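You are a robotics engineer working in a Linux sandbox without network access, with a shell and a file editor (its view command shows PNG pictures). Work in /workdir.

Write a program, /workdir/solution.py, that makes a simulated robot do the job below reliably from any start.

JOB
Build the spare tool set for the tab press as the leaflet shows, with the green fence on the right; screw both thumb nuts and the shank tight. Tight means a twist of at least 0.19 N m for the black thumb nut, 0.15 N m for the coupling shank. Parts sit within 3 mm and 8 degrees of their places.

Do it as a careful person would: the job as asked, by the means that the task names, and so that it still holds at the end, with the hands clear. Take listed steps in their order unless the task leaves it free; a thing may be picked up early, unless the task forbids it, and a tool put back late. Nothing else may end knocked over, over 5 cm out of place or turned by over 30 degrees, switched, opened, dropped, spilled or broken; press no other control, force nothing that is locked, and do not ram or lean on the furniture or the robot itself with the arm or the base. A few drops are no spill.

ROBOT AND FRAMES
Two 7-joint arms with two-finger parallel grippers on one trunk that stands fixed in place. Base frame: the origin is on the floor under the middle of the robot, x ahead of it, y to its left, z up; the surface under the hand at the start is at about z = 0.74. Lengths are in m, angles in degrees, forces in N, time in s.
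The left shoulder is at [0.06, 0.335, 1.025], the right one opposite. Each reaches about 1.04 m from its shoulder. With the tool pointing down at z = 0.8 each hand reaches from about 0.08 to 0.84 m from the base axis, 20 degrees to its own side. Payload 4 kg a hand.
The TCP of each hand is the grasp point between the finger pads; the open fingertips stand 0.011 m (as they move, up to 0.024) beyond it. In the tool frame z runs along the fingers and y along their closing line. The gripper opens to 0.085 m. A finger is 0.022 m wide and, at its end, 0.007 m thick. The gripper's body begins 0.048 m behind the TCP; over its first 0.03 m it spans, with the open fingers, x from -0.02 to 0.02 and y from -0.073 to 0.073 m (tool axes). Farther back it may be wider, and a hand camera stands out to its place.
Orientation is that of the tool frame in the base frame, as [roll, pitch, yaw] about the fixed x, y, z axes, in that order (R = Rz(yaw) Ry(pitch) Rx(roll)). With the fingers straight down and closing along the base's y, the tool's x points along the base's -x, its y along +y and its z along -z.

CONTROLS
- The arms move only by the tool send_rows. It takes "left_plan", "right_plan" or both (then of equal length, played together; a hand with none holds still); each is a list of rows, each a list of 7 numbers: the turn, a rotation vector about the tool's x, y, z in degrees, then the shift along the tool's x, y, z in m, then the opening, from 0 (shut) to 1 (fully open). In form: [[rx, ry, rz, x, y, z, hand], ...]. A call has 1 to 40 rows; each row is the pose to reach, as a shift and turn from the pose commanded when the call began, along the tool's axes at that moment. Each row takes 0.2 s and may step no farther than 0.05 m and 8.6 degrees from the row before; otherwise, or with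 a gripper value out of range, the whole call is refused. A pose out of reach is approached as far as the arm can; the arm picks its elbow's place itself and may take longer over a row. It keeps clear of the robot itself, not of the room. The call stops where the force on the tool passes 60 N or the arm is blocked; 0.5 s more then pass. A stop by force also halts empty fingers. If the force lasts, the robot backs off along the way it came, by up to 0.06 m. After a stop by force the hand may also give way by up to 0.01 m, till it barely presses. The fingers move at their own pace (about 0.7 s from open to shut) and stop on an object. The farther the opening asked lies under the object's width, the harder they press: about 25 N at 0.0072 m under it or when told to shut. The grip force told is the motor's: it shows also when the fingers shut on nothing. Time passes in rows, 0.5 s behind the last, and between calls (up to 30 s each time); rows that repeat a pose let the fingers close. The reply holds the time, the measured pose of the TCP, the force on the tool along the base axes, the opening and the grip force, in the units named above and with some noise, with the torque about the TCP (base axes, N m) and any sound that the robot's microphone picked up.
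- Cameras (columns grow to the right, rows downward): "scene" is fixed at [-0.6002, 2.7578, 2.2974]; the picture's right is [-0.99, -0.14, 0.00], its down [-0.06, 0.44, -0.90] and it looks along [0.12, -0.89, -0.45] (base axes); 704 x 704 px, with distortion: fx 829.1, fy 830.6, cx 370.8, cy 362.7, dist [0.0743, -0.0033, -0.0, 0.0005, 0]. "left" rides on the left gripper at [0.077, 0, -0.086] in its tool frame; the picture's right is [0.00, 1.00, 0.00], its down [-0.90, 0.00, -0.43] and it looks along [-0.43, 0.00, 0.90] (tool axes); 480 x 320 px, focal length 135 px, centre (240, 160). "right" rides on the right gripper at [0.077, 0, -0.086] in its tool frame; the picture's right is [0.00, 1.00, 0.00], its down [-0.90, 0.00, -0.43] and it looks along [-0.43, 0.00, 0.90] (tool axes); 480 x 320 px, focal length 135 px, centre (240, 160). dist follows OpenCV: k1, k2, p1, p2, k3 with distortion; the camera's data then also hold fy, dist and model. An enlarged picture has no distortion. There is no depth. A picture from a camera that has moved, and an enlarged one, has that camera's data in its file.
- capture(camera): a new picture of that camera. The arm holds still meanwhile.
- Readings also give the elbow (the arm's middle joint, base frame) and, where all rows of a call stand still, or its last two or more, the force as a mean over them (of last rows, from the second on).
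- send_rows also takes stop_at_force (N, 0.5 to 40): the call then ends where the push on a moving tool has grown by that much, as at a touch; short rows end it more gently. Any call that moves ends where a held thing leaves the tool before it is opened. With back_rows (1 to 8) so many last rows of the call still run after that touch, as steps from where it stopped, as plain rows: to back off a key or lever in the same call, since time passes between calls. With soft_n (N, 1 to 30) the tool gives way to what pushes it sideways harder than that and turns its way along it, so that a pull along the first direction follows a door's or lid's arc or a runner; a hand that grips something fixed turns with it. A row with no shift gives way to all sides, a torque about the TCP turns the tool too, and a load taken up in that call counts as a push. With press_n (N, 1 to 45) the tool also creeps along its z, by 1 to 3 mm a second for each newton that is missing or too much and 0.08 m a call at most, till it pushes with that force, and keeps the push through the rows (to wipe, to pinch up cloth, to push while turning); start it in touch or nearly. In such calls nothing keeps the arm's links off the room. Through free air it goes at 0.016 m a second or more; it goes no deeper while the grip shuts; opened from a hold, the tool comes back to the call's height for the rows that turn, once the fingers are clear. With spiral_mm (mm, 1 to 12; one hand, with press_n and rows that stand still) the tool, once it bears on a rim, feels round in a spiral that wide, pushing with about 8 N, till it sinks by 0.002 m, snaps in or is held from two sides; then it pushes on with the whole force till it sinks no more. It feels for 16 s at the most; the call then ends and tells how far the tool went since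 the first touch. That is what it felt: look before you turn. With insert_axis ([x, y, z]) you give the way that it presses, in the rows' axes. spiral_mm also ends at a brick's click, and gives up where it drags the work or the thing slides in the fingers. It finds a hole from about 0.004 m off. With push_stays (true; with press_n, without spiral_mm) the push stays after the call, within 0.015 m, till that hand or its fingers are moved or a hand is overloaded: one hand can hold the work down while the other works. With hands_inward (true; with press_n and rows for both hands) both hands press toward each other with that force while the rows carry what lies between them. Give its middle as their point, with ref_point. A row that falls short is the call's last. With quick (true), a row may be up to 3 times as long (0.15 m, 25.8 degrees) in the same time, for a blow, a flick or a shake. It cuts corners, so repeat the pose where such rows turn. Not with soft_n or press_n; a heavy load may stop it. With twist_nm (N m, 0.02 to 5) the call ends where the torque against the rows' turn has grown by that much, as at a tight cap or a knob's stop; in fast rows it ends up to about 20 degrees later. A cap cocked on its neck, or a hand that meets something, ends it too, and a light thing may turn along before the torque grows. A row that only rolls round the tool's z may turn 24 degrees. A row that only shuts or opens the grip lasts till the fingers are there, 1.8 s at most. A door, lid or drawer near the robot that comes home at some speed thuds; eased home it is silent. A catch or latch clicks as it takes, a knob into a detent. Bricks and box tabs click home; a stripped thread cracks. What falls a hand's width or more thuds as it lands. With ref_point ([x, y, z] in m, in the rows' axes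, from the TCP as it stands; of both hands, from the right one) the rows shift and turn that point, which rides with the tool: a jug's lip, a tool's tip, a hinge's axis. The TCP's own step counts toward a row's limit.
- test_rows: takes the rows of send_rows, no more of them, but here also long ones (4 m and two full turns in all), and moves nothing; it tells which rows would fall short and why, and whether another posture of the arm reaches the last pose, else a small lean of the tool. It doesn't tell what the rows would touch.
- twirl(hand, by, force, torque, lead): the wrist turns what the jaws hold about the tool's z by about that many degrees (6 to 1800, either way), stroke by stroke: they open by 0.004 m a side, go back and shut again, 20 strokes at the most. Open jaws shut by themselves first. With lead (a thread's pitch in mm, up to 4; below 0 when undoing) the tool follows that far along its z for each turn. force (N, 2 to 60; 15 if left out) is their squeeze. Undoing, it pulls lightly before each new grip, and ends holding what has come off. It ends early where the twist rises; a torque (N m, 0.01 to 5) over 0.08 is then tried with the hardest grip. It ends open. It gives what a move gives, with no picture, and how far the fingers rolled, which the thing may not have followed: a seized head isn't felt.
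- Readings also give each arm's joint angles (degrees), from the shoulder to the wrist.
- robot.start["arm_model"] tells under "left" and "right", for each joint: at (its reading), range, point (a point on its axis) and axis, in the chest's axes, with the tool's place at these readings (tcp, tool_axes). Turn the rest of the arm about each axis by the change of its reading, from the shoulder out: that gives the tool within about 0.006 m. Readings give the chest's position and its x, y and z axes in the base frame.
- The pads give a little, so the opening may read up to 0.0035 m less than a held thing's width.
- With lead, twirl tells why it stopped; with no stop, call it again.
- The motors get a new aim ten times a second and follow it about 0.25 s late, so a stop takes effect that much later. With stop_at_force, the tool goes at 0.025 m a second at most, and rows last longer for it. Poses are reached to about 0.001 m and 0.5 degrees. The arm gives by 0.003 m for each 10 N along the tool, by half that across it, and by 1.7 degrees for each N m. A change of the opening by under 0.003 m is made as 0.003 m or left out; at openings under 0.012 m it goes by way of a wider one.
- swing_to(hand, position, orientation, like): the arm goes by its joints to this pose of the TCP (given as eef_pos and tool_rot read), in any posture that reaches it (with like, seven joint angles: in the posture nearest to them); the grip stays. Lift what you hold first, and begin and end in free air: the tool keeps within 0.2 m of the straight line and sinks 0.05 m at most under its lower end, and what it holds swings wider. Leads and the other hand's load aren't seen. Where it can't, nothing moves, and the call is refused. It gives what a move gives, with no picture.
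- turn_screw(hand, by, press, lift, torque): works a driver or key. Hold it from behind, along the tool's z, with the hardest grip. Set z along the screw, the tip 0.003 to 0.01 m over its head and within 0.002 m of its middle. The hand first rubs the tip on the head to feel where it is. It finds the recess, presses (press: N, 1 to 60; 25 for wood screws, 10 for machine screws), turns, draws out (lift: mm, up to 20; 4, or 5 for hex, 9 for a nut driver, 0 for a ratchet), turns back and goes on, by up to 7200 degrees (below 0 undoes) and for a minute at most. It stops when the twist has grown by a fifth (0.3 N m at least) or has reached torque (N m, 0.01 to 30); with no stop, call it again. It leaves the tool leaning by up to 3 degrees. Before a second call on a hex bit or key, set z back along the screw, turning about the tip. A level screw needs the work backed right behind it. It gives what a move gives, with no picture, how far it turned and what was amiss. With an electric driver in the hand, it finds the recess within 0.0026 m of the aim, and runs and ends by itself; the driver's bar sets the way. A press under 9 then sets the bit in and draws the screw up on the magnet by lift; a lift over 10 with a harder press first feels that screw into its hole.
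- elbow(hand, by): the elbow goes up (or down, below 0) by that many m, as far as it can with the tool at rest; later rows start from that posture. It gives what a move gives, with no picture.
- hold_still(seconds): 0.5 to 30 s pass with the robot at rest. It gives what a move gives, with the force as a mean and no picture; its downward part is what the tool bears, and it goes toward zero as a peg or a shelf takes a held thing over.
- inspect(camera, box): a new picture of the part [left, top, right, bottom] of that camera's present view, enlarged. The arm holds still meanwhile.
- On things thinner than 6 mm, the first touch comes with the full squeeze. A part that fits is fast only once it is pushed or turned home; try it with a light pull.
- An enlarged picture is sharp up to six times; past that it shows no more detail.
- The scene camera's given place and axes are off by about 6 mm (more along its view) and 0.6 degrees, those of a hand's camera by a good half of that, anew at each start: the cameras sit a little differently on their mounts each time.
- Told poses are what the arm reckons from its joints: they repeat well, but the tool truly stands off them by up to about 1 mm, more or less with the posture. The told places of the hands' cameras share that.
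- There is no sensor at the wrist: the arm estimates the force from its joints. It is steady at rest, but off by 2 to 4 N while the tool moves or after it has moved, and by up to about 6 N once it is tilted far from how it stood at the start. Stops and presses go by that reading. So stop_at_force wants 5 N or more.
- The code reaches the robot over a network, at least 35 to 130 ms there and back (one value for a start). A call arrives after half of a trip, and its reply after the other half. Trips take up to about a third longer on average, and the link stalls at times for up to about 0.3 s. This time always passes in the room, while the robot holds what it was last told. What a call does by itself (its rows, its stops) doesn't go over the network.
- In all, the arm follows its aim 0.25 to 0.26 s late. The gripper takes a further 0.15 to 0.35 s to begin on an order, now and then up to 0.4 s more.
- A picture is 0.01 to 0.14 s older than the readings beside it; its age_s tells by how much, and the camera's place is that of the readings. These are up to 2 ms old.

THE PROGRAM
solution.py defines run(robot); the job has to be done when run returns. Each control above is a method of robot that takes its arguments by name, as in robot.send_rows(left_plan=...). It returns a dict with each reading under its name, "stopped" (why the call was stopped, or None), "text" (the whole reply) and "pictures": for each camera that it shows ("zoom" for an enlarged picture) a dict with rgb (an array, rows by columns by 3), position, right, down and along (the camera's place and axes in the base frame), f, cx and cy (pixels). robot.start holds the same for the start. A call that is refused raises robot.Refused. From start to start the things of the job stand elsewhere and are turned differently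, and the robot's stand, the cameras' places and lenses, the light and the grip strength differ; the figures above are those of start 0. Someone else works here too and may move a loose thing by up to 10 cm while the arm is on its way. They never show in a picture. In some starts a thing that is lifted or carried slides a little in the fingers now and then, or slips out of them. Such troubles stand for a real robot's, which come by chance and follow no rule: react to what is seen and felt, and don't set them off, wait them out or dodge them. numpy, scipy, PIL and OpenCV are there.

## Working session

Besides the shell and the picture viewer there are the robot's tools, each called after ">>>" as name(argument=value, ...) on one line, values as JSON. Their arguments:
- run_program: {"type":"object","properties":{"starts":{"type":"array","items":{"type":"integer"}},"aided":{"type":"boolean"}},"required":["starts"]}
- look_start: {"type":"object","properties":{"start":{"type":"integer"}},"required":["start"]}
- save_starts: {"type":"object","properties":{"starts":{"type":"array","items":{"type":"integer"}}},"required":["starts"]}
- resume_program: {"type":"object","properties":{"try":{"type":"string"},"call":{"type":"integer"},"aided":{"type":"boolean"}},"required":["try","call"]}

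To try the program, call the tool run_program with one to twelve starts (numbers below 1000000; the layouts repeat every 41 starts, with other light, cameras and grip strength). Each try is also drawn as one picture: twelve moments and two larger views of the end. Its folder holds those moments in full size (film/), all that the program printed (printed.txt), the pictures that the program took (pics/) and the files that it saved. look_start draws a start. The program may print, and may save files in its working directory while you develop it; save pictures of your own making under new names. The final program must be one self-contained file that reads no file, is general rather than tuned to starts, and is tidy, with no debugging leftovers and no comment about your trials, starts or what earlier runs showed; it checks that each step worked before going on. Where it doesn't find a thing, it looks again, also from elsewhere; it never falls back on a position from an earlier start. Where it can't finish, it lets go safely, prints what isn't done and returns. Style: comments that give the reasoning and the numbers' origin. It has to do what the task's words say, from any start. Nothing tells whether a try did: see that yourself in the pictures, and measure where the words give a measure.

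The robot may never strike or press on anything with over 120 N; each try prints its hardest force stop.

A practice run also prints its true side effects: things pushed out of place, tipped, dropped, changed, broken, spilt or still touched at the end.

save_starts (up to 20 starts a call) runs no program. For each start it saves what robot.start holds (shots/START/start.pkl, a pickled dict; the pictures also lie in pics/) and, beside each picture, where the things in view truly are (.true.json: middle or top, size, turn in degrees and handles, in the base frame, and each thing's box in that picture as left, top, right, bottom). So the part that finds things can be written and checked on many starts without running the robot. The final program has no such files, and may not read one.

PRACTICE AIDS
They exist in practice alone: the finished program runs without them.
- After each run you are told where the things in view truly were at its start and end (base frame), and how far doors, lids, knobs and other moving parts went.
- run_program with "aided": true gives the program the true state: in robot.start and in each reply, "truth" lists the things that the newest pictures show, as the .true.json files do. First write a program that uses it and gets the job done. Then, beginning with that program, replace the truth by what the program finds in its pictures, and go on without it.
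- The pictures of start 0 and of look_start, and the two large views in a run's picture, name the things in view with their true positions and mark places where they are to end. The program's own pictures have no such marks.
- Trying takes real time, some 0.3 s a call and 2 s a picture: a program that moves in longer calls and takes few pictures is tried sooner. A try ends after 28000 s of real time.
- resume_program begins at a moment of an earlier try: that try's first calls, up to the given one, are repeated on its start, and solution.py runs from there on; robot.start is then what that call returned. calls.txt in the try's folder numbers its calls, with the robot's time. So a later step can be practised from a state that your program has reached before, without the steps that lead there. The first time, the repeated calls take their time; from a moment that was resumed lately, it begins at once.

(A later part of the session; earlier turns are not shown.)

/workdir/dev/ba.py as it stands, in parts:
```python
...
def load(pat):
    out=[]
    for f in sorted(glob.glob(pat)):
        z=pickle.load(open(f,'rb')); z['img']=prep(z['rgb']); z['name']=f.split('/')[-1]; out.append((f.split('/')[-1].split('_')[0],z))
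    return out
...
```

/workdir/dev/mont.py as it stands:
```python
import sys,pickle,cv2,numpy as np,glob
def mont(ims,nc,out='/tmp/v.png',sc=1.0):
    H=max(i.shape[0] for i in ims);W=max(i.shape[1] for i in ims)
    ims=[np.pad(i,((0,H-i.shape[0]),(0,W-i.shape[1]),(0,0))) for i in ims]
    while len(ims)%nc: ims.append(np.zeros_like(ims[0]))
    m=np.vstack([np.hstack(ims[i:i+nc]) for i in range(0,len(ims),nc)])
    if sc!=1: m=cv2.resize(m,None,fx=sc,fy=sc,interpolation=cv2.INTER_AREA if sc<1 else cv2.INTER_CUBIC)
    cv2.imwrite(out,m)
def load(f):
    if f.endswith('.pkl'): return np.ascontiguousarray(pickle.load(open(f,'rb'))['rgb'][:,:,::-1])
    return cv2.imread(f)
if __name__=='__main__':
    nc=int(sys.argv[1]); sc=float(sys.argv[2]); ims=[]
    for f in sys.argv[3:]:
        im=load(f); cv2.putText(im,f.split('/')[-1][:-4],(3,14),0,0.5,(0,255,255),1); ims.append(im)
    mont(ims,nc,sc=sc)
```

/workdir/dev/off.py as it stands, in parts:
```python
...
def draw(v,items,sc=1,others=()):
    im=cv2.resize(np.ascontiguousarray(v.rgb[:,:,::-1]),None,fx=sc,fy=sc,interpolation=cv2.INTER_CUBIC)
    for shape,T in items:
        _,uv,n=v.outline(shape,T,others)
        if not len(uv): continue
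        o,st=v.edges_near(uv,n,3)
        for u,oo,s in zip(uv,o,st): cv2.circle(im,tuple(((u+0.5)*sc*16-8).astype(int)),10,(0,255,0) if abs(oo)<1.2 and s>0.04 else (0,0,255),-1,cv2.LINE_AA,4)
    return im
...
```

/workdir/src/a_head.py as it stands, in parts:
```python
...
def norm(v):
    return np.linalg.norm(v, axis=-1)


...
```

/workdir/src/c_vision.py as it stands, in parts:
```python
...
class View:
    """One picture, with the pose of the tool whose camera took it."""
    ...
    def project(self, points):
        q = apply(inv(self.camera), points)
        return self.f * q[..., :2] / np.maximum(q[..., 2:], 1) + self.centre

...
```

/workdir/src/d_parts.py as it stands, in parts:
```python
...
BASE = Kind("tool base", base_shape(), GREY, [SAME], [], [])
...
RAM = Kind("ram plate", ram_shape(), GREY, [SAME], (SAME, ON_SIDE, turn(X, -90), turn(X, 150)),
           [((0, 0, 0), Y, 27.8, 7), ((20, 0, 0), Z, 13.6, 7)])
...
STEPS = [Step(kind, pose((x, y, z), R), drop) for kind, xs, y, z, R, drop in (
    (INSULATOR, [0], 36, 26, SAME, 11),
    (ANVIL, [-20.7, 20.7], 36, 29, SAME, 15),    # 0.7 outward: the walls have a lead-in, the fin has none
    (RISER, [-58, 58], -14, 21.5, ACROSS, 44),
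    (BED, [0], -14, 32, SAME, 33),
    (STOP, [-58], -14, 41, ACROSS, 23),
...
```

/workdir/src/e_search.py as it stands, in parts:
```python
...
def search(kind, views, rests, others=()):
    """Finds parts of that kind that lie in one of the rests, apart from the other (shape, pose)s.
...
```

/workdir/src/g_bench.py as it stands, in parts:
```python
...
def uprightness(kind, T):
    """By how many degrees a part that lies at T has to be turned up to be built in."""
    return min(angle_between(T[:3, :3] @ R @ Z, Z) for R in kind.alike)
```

View /tmp/v.png

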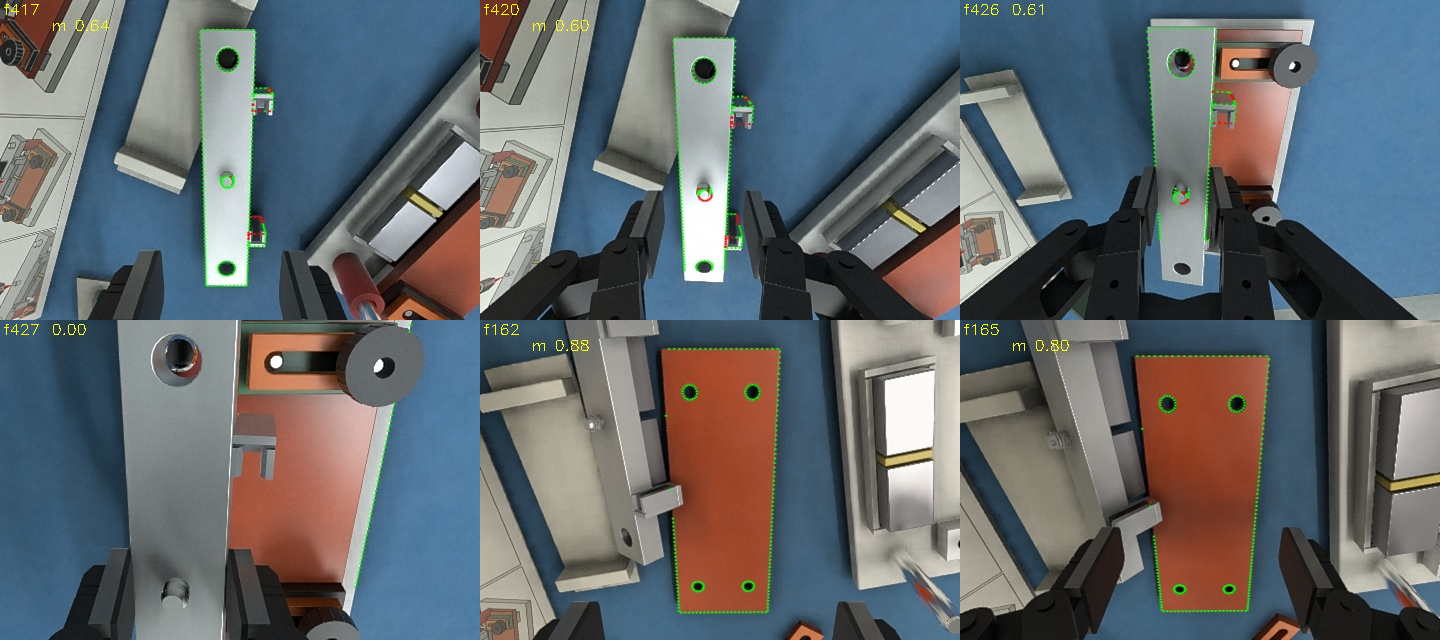

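```bash
cd /workdir/dev; cat >> off.py <<'E'
import os,re
def survey_views(run,s,first=0):
    d=f'/workdir/runs/{run}_start{s}'; st=pickle.load(open(d+'/state00.pk','rb')); M=dict(zip(('left','right'),st['mounts'])); V=[]
    for f in sorted(glob.glob(d+'/v*.pkl'),key=lambda f:int(re.findall(r'v(\d+)',f)[-1])):
        n=int(re.findall(r'v(\d+)',f)[-1])
        if n<first: continue
        z=pickle.load(open(f,'rb')); v=View(z,z['tcp'],z['w'],M[z['hand']]); v.rgb=z['rgb']; v.n=n; v.hand=z['hand']; V.append(v)
        if len(V)==16: break
    return V,st
def one_view(run,s,n):
    z=pickle.load(open(f'/workdir/runs/{run}_start{s}/v{n:03d}.pkl','rb')); v=View(z,z['tcp'],z['w'],z['mount']); v.rgb=z['rgb']; v.n=n; v.hand=z['hand']; return v
def truth_of(s):
    out={}
    for f in glob.glob(f'/workdir/shots/{s%41}/**/*.true.json',recursive=True):
        import json; j=json.load(open(f)); j=j if isinstance(j,list) else j.get('things',j)
        for t in j: out[t['name'],tuple(t['centre'])]=t
    return list(out.values())
class Rb: start=pickle.load(open('/workdir/shots/0/start.pkl','rb'))
E
cat > t10.py <<'E'
from off import *
run=sys.argv[1]
for s in map(int,sys.argv[2:]):
    V,st=survey_views(run,s); A=[(BASE.shape,st['base'])]; out=[]
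    for kind,n in collections.Counter(x.kind for x in STEPS).items():
        f=search(kind,V,kind.rests[:1],A); k=[]
        for m,T in f:
            if all(norm(T[:2,3]-U[:2,3])>15 for _,U in k): k.append((m,T))
        out.append(f"{kind.name.split()[-1]} "+' '.join(f'{m:.2f}' for m,T in k[:n])+(f' up{uprightness(kind,k[0][1]):.0f}' if kind is RAM else '')+(f' ({k[n][0]:.2f}@{k[n][1][0,3]:.0f},{k[n][1][1,3]:.0f})' if len(k)>n and k[n][0]>0.25 else ''))
    print(s,'; '.join(out),flush=True)
E
(python3 t10.py 012 0 3 5 & python3 t10.py 012 7 9 12; wait); python3 - <<'E'
import sys; sys.path.insert(0,'/workdir/dev')
from off import *
ims=[]
for s in (3,5,7,12):
    V,st=survey_views('012',s); T=[T for n,T in st['loose'] if n=='ram plate'][0]
    near=sorted(V,key=lambda v:norm(v.project(T[:3,3])-(240,160)))[:3]
    for v in near:
        im=draw(v,[(RAM.shape,T)]); c=v.project(T[:3,3]).astype(int); ims.append(im)
mont(ims,3)
E
```

```text
7 insulator 0.67; anvil 0.74 0.67 (0.37@395,358); bar 0.73 0.65 (0.43@545,-427); bed 0.81; stop 0.81 (0.36@548,-430); fence 0.84; clamp 0.51 0.50; nut 0.81 0.76 (0.33@583,-450); sleeve 0.55 0.52; plate 0.44 up10 (0.28@606,-410); shank 0.64 (0.36@413,350); guard 0.75
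0 insulator 0.67 (0.29@372,450); anvil 0.79 0.72 (0.42@389,207); bar 0.72 0.68 (0.36@599,-478); bed 0.79; stop 0.76 (0.34@580,-465); fence 0.77; clamp 0.51 0.42; nut 0.82 0.77 (0.37@384,211); sleeve 0.65 0.60; plate 0.67 up1 (0.26@532,-457); shank 0.60 (0.31@646,-169); guard 0.55
9 insulator 0.62 (0.28@393,463); anvil 0.68 0.66 (0.41@616,327); bar 0.73 0.69 (0.41@496,-477); bed 0.67; stop 0.78 (0.35@598,-480); fence 0.79; clamp 0.50 0.46; nut 0.78 0.64 (0.34@498,-461); sleeve 0.58 0.51; plate 0.32 up24 (0.26@533,-458); shank 0.59 (0.31@616,327); guard 0.58
3 insulator 0.70; anvil 0.77 0.75 (0.43@503,-417); bar 0.68 0.66 (0.39@599,-427); bed 0.83; stop 0.78 (0.40@597,-430); fence 0.83; clamp 0.47 0.23; nut 0.77 0.76 (0.37@496,-412); sleeve 0.61 0.52; plate 0.61 up9 (0.36@594,-476); shank 0.65 (0.34@689,-194); guard 0.69
5 insulator 0.65 (0.26@391,363); anvil 0.76 0.70 (0.36@569,83); bar 0.72 0.68 (0.40@409,-38); bed 0.60 (0.29@650,-110); stop 0.74; fence 0.69; clamp 0.50 0.39 (0.26@825,46); nut 0.77 0.73 (0.35@408,-38); sleeve 0.54 0.50; plate 0.64 up15; shank 0.58 (0.35@401,-31); guard 0.64
12 insulator 0.74; anvil 0.72 0.55 (0.36@721,230); bar 0.60 0.40 (0.40@407,98); bed 0.61; stop 0.53 (0.27@494,-393); fence 0.63; clamp 0.41 0.26; nut 0.78 0.73; sleeve 0.67 0.30; plate 0.62 up1 (0.27@580,-43); shank 0.43 (0.37@326,42); guard 0.55
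```

View /tmp/v.png

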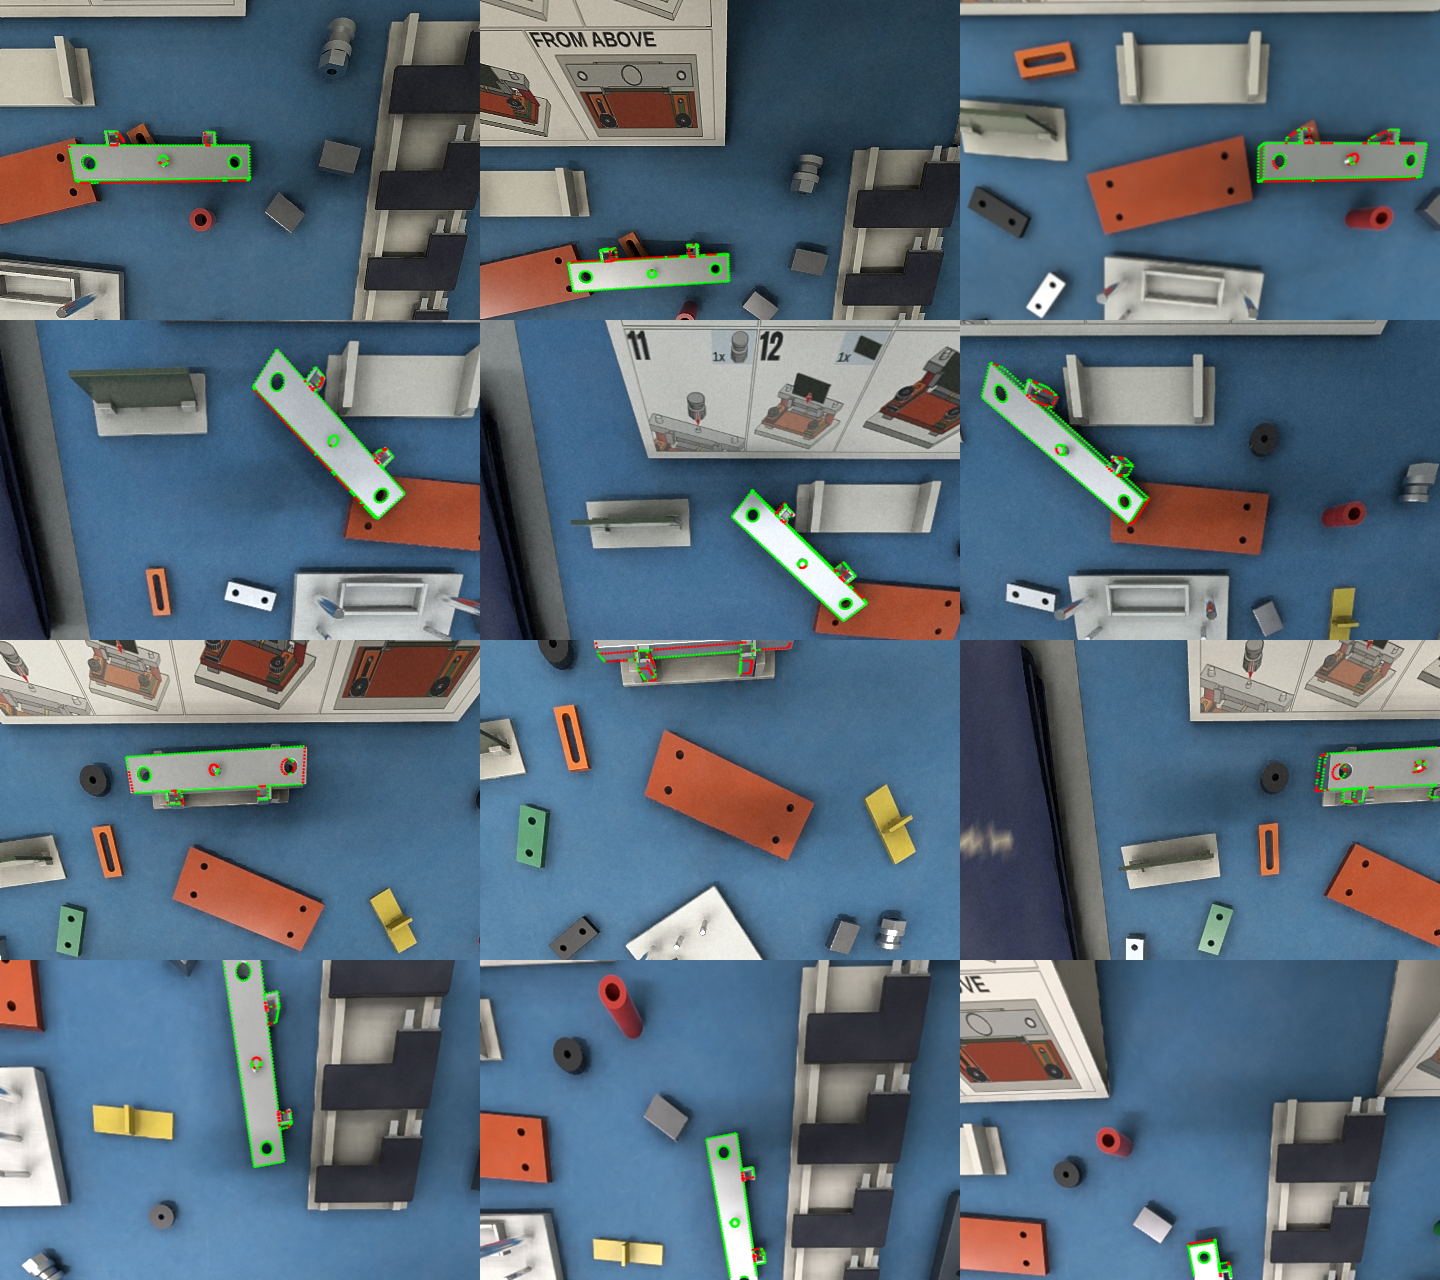

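```bash
cd /workdir && ls src dev runs && wc -l src/* && cat build.sh
```

```text
dev:
ba.py
ba0.pk
ba1.pk
ba2.pk
ba2.py
ba3.py
cache.py
calib.pk
collect1.py
collect2.py
dims.py
geo.py
lg.sh
lib0.py
mont.py
off.py
t1.py
t10.py
t2.py
t3.py
t4.py
t5.py
t6.py
t7.py
t8.py
t9.py
tail.py

runs:
002_start1
003_start0
004_start0
005_start0
006_start0
007_start0
008_start1
008_start13
009_start13
010_start0
010_start12
010_start14
010_start15
010_start3
010_start5
010_start7
010_start9
011_start0
012_start0
012_start12
012_start3
012_start5
012_start7
012_start9
013_start0
013_start12
013_start5
013_start9

src:
a_head.py
b_shapes.py
c_vision.py
d_parts.py
e_search.py
f_arm.py
g_bench.py
h_job.py
   72 src/a_head.py
  171 src/b_shapes.py
  208 src/c_vision.py
   96 src/d_parts.py
   90 src/e_search.py
  188 src/f_arm.py
  153 src/g_bench.py
  304 src/h_job.py
 1282 total
#!/bin/bash
# ./build.sh final | ./build.sh dev "dict(stop=3)" [extra.py]
cd /workdir
if [ "$1" = final ]; then cat src/*.py > solution.py; else (cat src/*.py; echo; echo "DEV = ${2:-dict()}"; cat dev/tail.py $3) > solution.py; fi
python3 -m py_compile solution.py && wc -l solution.py
```

```bash
cd /workdir && cat src/a_head.py src/b_shapes.py src/c_vision.py
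```

```text
import collections
import functools
import itertools

import cv2
import numpy as np
from scipy.spatial.transform import Rotation

# ---------------------------------------------------------------------------------------------
# Poses: 4 x 4 matrices in mm, in the robot's base frame unless said otherwise. Angles: degrees.
# ---------------------------------------------------------------------------------------------

TABLE = 740.0                        # height of the mat, as the task gives it
X, Y, Z = np.eye(3)
DOWN = np.diag([-1.0, 1.0, -1.0])    # the tool's axes with the fingers straight down


class Trouble(Exception):
    """A step didn't work out; the text tells what was seen or felt."""


def turn(axis, angle=1.0):
    return Rotation.from_rotvec(np.multiply(axis, angle), degrees=True).as_matrix()


def turn_of(R):
    return Rotation.from_matrix(R).as_rotvec(degrees=True)


def pose(p=(0, 0, 0), R=np.eye(3)):
    T = np.eye(4)
    T[:3, :3], T[:3, 3] = R, p
    return T


def inv(T):
    return pose(-T[:3, :3].T @ T[:3, 3], T[:3, :3].T)


def apply(T, points):
    return np.asarray(points, float) @ T[:3, :3].T + T[:3, 3]


def shifted(T, shift):
    return pose(T[:3, 3] + shift, T[:3, :3])


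def norm(v):
    return np.linalg.norm(v, axis=-1)


def unit(v):
    return v / (norm(v)[..., None] + 1e-12)


def angle_between(a, b):
    return np.degrees(np.arctan2(norm(np.cross(a, b)), np.dot(a, b)))


def swing(a, b):
    """The rotation vector of the smallest turn that takes direction a to direction b."""
    return unit(np.cross(a, b)) * angle_between(a, b)


def heading(v):
    return np.degrees(np.arctan2(v[1], v[0]))


def distance(A, B):
    """How far two poses are apart: (mm, degrees)."""
    return norm(A[:3, 3] - B[:3, 3]), norm(turn_of(A[:3, :3].T @ B[:3, :3]))


# ---------------------------------------------------------------------------------------------
# Shapes: unions of convex solids that know their edges
# ---------------------------------------------------------------------------------------------

class Shape:
    """A rigid thing in its own frame.

    Its edges are kept as samples about `gap` mm apart. Each is a row: point, tangent and the
    normals of the two faces that meet there. An edge can show if either face looks at the camera.
    """

    def __init__(self, gap=1.5):
        self.gap = gap
        self.samples = np.zeros((0, 12))
        self.solids = []       # each a set of planes (normal, offset) with the solid behind them
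        self.corners = []      # each solid's corner points
        self.rounds = []       # cylinders, whose outlines depend on where they are seen from
        self.holes = []

    def steps(self, length, least=1):
        n = max(least, round(length / self.gap))
        return (np.arange(n) + 0.5) / n

    def line(self, a, b, n1, n2):
        a, b = np.array(a, float), np.array(b, float)
        t = self.steps(norm(b - a))
        rest = np.tile(np.r_[unit(b - a), n1, n2], (len(t), 1))
        self.samples = np.vstack([self.samples, np.hstack([a + np.outer(t, b - a), rest])])

    def rim(self, x, y, r, z, up, outer, arc=(0, 360)):
        span = np.radians(arc[1] - arc[0])
        a = np.radians(arc[0]) + span * self.steps(span * r, round(span * 3))
        c, s, o = np.cos(a), np.sin(a), 0 * a
        face = np.c_[o, o, o + up]
        rows = np.c_[x + r * c, y + r * s, z + o, -s, c, o, face, np.c_[c, s, o] if outer else face]
        self.samples = np.vstack([self.samples, rows])
        return self

    def solid(self, outline, z0, z1):
        """Adds an upright prism's body, without edges. Returns its sides' normals."""
        side = np.roll(outline, -1, 0) - outline
        normals = unit(np.c_[side[:, 1], -side[:, 0], 0 * side[:, 0]])
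        planes = np.c_[normals, (normals[:, :2] * outline).sum(1)]
        self.solids.append(np.vstack([planes, [0, 0, 1, z1], [0, 0, -1, -z0]]))
        self.corners.append(np.array([[*p, z] for z in (z0, z1) for p in outline]))
        return normals

    def prism(self, outline, z0, z1):
        normals = self.solid(np.array(outline, float), z0, z1)
        for i, a in enumerate(outline):
            b = outline[(i + 1) % len(outline)]
            self.line([*a, z1], [*b, z1], normals[i], Z)
            self.line([*a, z0], [*b, z0], normals[i], -Z)
            self.line([*a, z0], [*a, z1], normals[i], normals[i - 1])
        return self

    def box(self, xs, ys, zs):
        return self.prism(rectangle(xs, ys), *zs)

    def cylinder(self, x, y, r, z0, z1, rims=(-1, 1)):
        for up in rims:
            self.rim(x, y, r, z1 if up > 0 else z0, up, outer=True)
        self.rounds.append((x, y, r, z0, z1))
        self.solid(polygon(12, r) + (x, y), z0, z1)
        return self

    def hole(self, x, y, r, z0, z1, half_length=0):
        """A through hole, or a slot along x."""
        for z, up in ((z0, -1), (z1, 1)):
            self.rim(x + half_length, y, r, z, up, False, (-90, 90))
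            self.rim(x - half_length, y, r, z, up, False, (90, 270))
            for side in (y - r, y + r) if half_length else ():
                self.line([x - half_length, side, z], [x + half_length, side, z], up * Z, up * Z)
        self.holes.append((x, y, r, half_length))
        return self

    def points(self):
        return np.vstack(self.corners)

    def holds(self, points, grow=0.0):
        """Which points lie in the shape, grown by that much."""
        return np.any([(points @ planes[:, :3].T < planes[:, 3] + grow).all(-1) for planes in self.solids], 0)

    def hides(self, points, eye, grow=-0.15):
        """Which points the shape, grown by that much, hides from the eye (all in its frame)."""
        hidden = np.zeros(len(points), bool)
        for planes in self.solids:
            height = points @ planes[:, :3].T - planes[:, 3] - grow
            rate = (eye - points) @ planes[:, :3].T + 1e-9
            t = -height / rate
            hidden |= np.where(rate < 0, t, 0).max(1) < np.where(rate > 0, t, 1).min(1).clip(max=1)
        return hidden

    def edges(self, eye):
        """The edge samples that show from the eye: points and tangents."""
        rows = [self.samples]
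        for x, y, r, z0, z1 in self.rounds:
            towards = eye * (1, 1, 0) - (x, y, 0)
            z = z0 + (z1 - z0) * self.steps(z1 - z0, 2)
            for side in (1, -1) if norm(towards) > r else ():
                out = turn(Z, side * np.degrees(np.arccos(r / norm(towards)))) @ unit(towards)
                rest = np.tile(np.r_[Z, unit(eye - (x, y, z0)), Z], (len(z), 1))
                rows.append(np.hstack([out * r + (x, y, 0) + np.outer(z, Z), rest]))
        rows = np.vstack(rows)
        sight = unit(eye - rows[:, :3])
        rows = rows[np.maximum((sight * rows[:, 6:9]).sum(1), (sight * rows[:, 9:]).sum(1)) > 0.05]
        rows = rows[~self.hides(rows[:, :3], eye)]
        return rows[:, :3], rows[:, 3:6]


def rectangle(xs, ys):
    (x0, x1), (y0, y1) = sorted(xs), sorted(ys)
    return np.array([(x0, y0), (x1, y0), (x1, y1), (x0, y1)], float)


def polygon(corners, radius):
    a = np.arange(corners) * 2 * np.pi / corners
    return radius * np.c_[np.cos(a), np.sin(a)]


def block(length, width, height, holes=(), radius=3.8, slot=0):
    """A box about its middle, long along x, with through holes at the given (x, y)."""
    shape = Shape(1.5 if length < 100 else 2.5)
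    shape.box((-length / 2, length / 2), (-width / 2, width / 2), (-height / 2, height / 2))
    for x, y in holes:
        shape.hole(x, y, radius, -height / 2, height / 2, slot)
    return shape


def tube(radius, bore, height):
    return Shape().cylinder(0, 0, radius, -height / 2, height / 2).hole(0, 0, bore, -height / 2, height / 2)


def base_shape():
    """Origin on the mat under its middle; x to the right, y towards the posts (the leaflet's back)."""
    shape = Shape(2.5).box((-85, 85), (-60, 60), (2, 15))
    for side in (1, -1):
        for x, y, r, top in ((64, 36, 4.95, 84), (58, 2, 2.95, 50), (58, -30, 2.95, 59.6)):   # post, dowel, stud
            shape.cylinder(side * x, y, r, 15, top - 1.5, rims=(-1,))
            shape.rim(side * x, y, r - 1, top, 1, outer=False)                     # the tip's chamfer
        shape.solid(rectangle((side * 39, side * 42.7), (19.8, 52.2)), 15, 26.4)   # the pocket's walls
        shape.solid(rectangle((-39, 39), (36 + side * 12.5, 36 + side * 16.2)), 15, 26.4)
    # The walls are chamfered inside, so only their outer edges are sharp.
    shape.samples = np.vstack([shape.samples, Shape(2.5).box((-42.7, 42.7), (19.8, 52.2), (15, 26.4)).samples])
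    return shape


def insulator_shape():
    return Shape().box((-38.1, 38.1), (-11.5, 11.5), (-10, -5.9)).box((-1.85, 1.85), (-11.5, 11.5), (-5.9, 10))


def nut_shape():
    return Shape(1.2).cylinder(0, 0, 12.45, -3.5, 7).cylinder(0, 0, 8, -7, -3.5, rims=(-1,)).hole(0, 0, 3.3, -7, 7)


def ram_shape():
    """Origin in the middle of the plate, with the stud above, the punch below and the brackets at -y."""
    shape = block(155.7, 27.8, 13.6, ((64, 0), (-64, 0)), 5.65).cylinder(0, 0, 3.6, 6.8, 15.3, rims=(1,))
    for side in (1, -1):
        shape.box((side * 2, side * 36.8), (-8.3, 8.3), (-20.8, -6.8))
        shape.box((side * 38, side * 47), (-24.5, -13.9), (-17.7, 7.2))
    return shape


def shank_shape():
    """Along z: the hexagon with the threaded hole, a collar, a groove and the head."""
    shape = Shape(1.2).prism(polygon(6, 12.55), -16, -6).rim(0, 0, 4.2, -16, -1, outer=False)
    return shape.cylinder(0, 0, 12.2, -6, 0).cylinder(0, 0, 9, 2, 8).cylinder(0, 0, 12.2, 10, 15.4)



# ---------------------------------------------------------------------------------------------
# Vision: shapes are fitted to the edges in enlarged pictures of the hand cameras
# ---------------------------------------------------------------------------------------------

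# A hand camera in its tool's frame, as the robot tells it; the axes are right, down and along.
MOUNT = pose((76.8, 0, -86.7), turn(Y, -25.47) @ turn(Z, 90))
SIZE = np.array([480, 320])


def tip_depth(width):
    """How far the fingertips stand beyond the TCP. They swing on 57 mm links, 11 mm out when open."""
    return 11 + np.sqrt(57.15 ** 2 - (width / 2 - 5.3) ** 2) - 43.4


def finger_shape(width):
    """What the hand hides from its own camera, in the tool's frame."""
    shape, tip = Shape(), tip_depth(width)
    for side in (1, -1):
        for x, thick, z in ((11, 7.5, (tip - 20, tip)), (11, 13, (tip - 40, tip - 8)), (19, 34, (-70, tip - 38))):
            shape.solid(rectangle((-x, x), (side * width / 2, side * (width / 2 + thick))), *z)
    shape.solid(rectangle((-21, 21), (-75, 75)), -80, -42)
    return shape


class View:
    """One picture, with the pose of the tool whose camera took it."""

    def __init__(self, picture, tcp, width, mount):
        axes = np.array([picture["right"], picture["down"], picture["along"]]).T
        self.tool = pose(tcp, Rotation.from_matrix(axes).as_matrix() @ MOUNT[:3, :3].T)
        self.mount = mount               # shared with the arm, so calibration corrects older views too
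        self.fingers = finger_shape(width)
        self.f = picture["f"]
        self.centre = np.array([picture["cx"], picture["cy"]]) - 0.5     # pixel middles are whole numbers
        self.image = cv2.GaussianBlur(picture["rgb"].astype(np.float32), (0, 0), 0.8)
        self.tints = {}

    @property
    def camera(self):
        return self.tool @ self.mount

    def project(self, points):
        q = apply(inv(self.camera), points)
        return self.f * q[..., :2] / np.maximum(q[..., 2:], 1) + self.centre

    def scale(self, point):
        """Pixels per mm at that point."""
        return self.f / max(apply(inv(self.camera), point)[2], 1)

    def shows(self, points, others=()):
        """Which points lie in the picture, hidden neither by the hand nor by the other (shape, pose)s."""
        uv = self.project(points)
        seen = ((uv > 2) & (uv < SIZE - 3)).all(1)
        for shape, T, grow in [(self.fingers, self.tool, 1.0)] + [(*other, -0.1) for other in others]:
            back = inv(T)
            seen[seen] = ~shape.hides(apply(back, points[seen]), apply(back, self.camera[:3, 3]), grow)
        return seen

    def likeness(self, tint):
        """A picture of how much each pixel has that colour, from 0 to 1; NaN on the hand."""
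        if tint not in self.tints:
            rgb = self.image + 3
            mat = rgb[(rgb[..., 1] > 1.25 * rgb[..., 0]) & (rgb[..., 2] > 1.1 * rgb[..., 1])]
            mat = np.median(mat, 0) if len(mat) > 10000 else (67, 100, 127)
            rgb = rgb / mat * (0.67, 1, 1.27)    # the mat's known blue tells the camera's cast and gain
            chroma = (rgb[..., ::2] - rgb[..., 1:2]) / rgb.sum(-1, keepdims=True)
            # Sheen pales a colour towards grey, and grey steel takes on some of the mat's blue.
            ray, shares, brightest = tint
            share = np.clip(chroma @ ray / np.dot(ray, ray), *shares)
            off = norm(chroma - share[..., None] * ray) / (0.025 + 0.12 * share * norm(ray))
            off += (rgb.mean(-1) - brightest).clip(0) / 0.4
            hand = np.zeros(off.shape, np.uint8)
            for corners in self.fingers.corners:
                outline = self.project(apply(self.tool, corners)).clip(-1e4, 1e4).astype(np.int32)
                cv2.fillConvexPoly(hand, cv2.convexHull(outline), 1)
            self.tints[tint] = np.where(hand, np.nan, np.exp(-off ** 2)).astype(np.float32)
        return self.tints[tint]

    def outline(self, shape, T, others=()):
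        """The shape's edge samples that show here: points, their pixels and the edges' normals there."""
        points, tangents = shape.edges(apply(inv(T), self.camera[:3, 3]))
        points, tangents = apply(T, points), tangents @ T[:3, :3].T
        seen = self.shows(points, others)
        points, tangents = points[seen], tangents[seen]
        uv = self.project(points)
        along = unit(self.project(points + 0.1 * tangents) - uv)
        return points, uv, along[:, ::-1] * (1, -1)

    def edges_near(self, uv, normals, reach):
        """Looks across each expected edge, `reach` pixels either way. Gives the offset of the most
        likely edge and its contrast as a share of the brightness there."""
        t = np.arange(-np.ceil(reach) - 1, np.ceil(reach) + 1.1, 0.5)
        line = uv[:, None] + normals[:, None] * t[:, None]
        along = (normals[:, ::-1] * (1, -1))[:, None]
        profile = sum(sample(self.image, line + k * along) for k in (-1.5, 0, 1.5)) / 3
        slope = contrast(profile[:, 2:] - profile[:, :-2])
        before, here, after = slope[:, :-2], slope[:, 1:-1], slope[:, 2:]
        t, strength = t[2:-2], here / (profile[:, 2:-2].mean(2) + 25)
        merit = np.where((here >= before) & (here > after), np.sqrt(strength) * np.exp(-(t / reach) ** 2), 0)
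        best = np.arange(len(uv)), merit.argmax(1)
        curve = np.minimum(before[best] - 2 * here[best] + after[best], -1e-6)
        between = np.clip(0.25 * (before[best] - after[best]) / curve, -0.25, 0.25)
        return t[best[1]] + between, strength[best] * (merit[best] > 0)

    def equations(self, shape, T, reach_mm, others=()):
        """For each edge sample: its point, how its pixel moves across the edge as the point moves,
        how far off the picture's edge is, and a weight that fades for weak or distant edges."""
        points, uv, normals = self.outline(shape, T, others)
        if not len(points):
            return points, points, np.zeros(0), np.zeros(0)
        reach = max(2.0, reach_mm * self.scale(T[:3, 3]))
        offset, strength = self.edges_near(uv, normals, reach)
        weight = np.clip(strength / 0.12, 0, 1) * np.clip(1 - (offset / reach) ** 2, 0, 1) ** 2
        return points, self.slopes(points, uv, normals), offset, weight

    def slopes(self, points, uv, normals):
        return np.stack([((self.project(points + 0.01 * e) - uv) * normals).sum(1) / 0.01 for e in (X, Y, Z)], 1)


def sample(image, uv, outside=None):
    uv = uv.astype(np.float32)
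    border = cv2.BORDER_REPLICATE if outside is None else cv2.BORDER_CONSTANT
    return cv2.remap(image, uv[..., 0], uv[..., 1], cv2.INTER_LINEAR, borderMode=border, borderValue=outside)


def contrast(change):
    """The size of a change of colour. Hue counts more than brightness, which shadows change too."""
    grey = change.mean(-1, keepdims=True)
    return norm(1.5 * (change - grey) + grey)


def motion_slopes(points, slopes, frame):
    """Turns slopes by a point's motion into slopes by the shift and turn of a frame, in its axes."""
    R = frame[:3, :3]
    return np.hstack([slopes @ R, np.radians(np.cross(points - frame[:3, 3], slopes)) @ R])


def nudged(T, step, frame):
    """T after the shift and turn `step` of a frame that it is fixed to."""
    return frame @ pose(step[:3], turn(step[3:])) @ inv(frame) @ T


# Errors of neighbouring edge samples aren't independent, so each counts as if it were 1.5 px off.
EDGE_NOISE = 1.5
FLAT = (20, 20, 0.01, 0.01, 0.01, 20)        # how unsure a pose is: along x, y, z and about them
LEVEL = (20, 20, 3, 0.01, 0.01, 20)
FREE = (20, 20, 20, 30, 30, 30)


def fit(shape, T, views, spread, reaches=(4, 3, 2, 1.5, 1, 0.7, 0.5, 0.5), others=(), axes=np.eye(3)):
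    """Refines pose T so that the shape's edges fall on those in the views.

    `spread` tells how far T may be off along and about `axes`; `reaches` are the search ranges
    of the rounds in mm. Returns the pose and the share of the edges that were found in place.
    """
    prior, total = np.diag(1 / np.square(spread, dtype=float)), np.zeros(6)
    for reach in reaches:
        frame = pose(T[:3, 3], axes)
        H, b = prior.copy(), -prior @ total
        for view in views:
            points, slopes, offset, weight = view.equations(shape, T, reach, others)
            J = motion_slopes(points, slopes, frame)
            H += J.T @ (J * weight[:, None]) / EDGE_NOISE ** 2
            b += J.T @ (weight * offset) / EDGE_NOISE ** 2
        step = np.linalg.solve(H, b)
        total += step
        T = nudged(T, step, frame)
    return T, agreement(shape, T, views, others)


def agreement(shape, T, views, others=()):
    """The share of the shape's visible edges that have an edge of the picture right on them. It is
    taken in the level direction where it is least, since long edges alone fit many a thing."""
    expected, found = np.eye(2) * 5, np.zeros((2, 2))        # a few misses: a glimpse can't score well
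    for view in views:
        points, uv, normals = view.outline(shape, T, others)
        if len(uv):
            offset, strength = view.edges_near(uv, normals, 3)
            slack = max(1.0, 0.35 * view.scale(T[:3, 3]))
            hit = np.clip(strength / 0.06, 0, 1) * np.exp(-0.5 * (offset / slack) ** 2)
            across = unit(view.slopes(points, uv, normals))[:, :2]
            expected += across.T @ across
            found += across.T @ (across * hit[:, None])
    return float(np.linalg.eigvals(np.linalg.solve(expected, found)).real.min())


def calibrate(shape, T, views):
    """Finds the true mount of the one camera that took the views, and the pose of the shape, which
    lies level. The views have to differ in place, turn and lean. Returns that pose and the agreement."""
    mount = views[0].mount
    # The task gives about 3 mm and 0.35 degrees for the mounts.
    prior = np.diag(1 / np.square([20, 20, 2, 0.01, 0.01, 20] + [3] * 3 + [0.5] * 3))
    total = np.zeros(12)
    for reach in (8, 6, 5, 4, 3, 2, 1.5, 1, 1, 0.7, 0.7):
        frame = pose(T[:3, 3])
        H, b = prior.copy(), -prior @ total
        for view in views:
            points, slopes, offset, weight = view.equations(shape, T, reach)
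            J = np.hstack([motion_slopes(points, slopes, frame), -motion_slopes(points, slopes, view.camera)])
            H += J.T @ (J * weight[:, None]) / EDGE_NOISE ** 2
            b += J.T @ (weight * offset) / EDGE_NOISE ** 2
        step = np.linalg.solve(H, b)
        total += step
        T = nudged(T, step[:6], frame)
        mount[:] = mount @ pose(step[6:9], turn(step[9:]))
    return T, agreement(shape, T, views)
```

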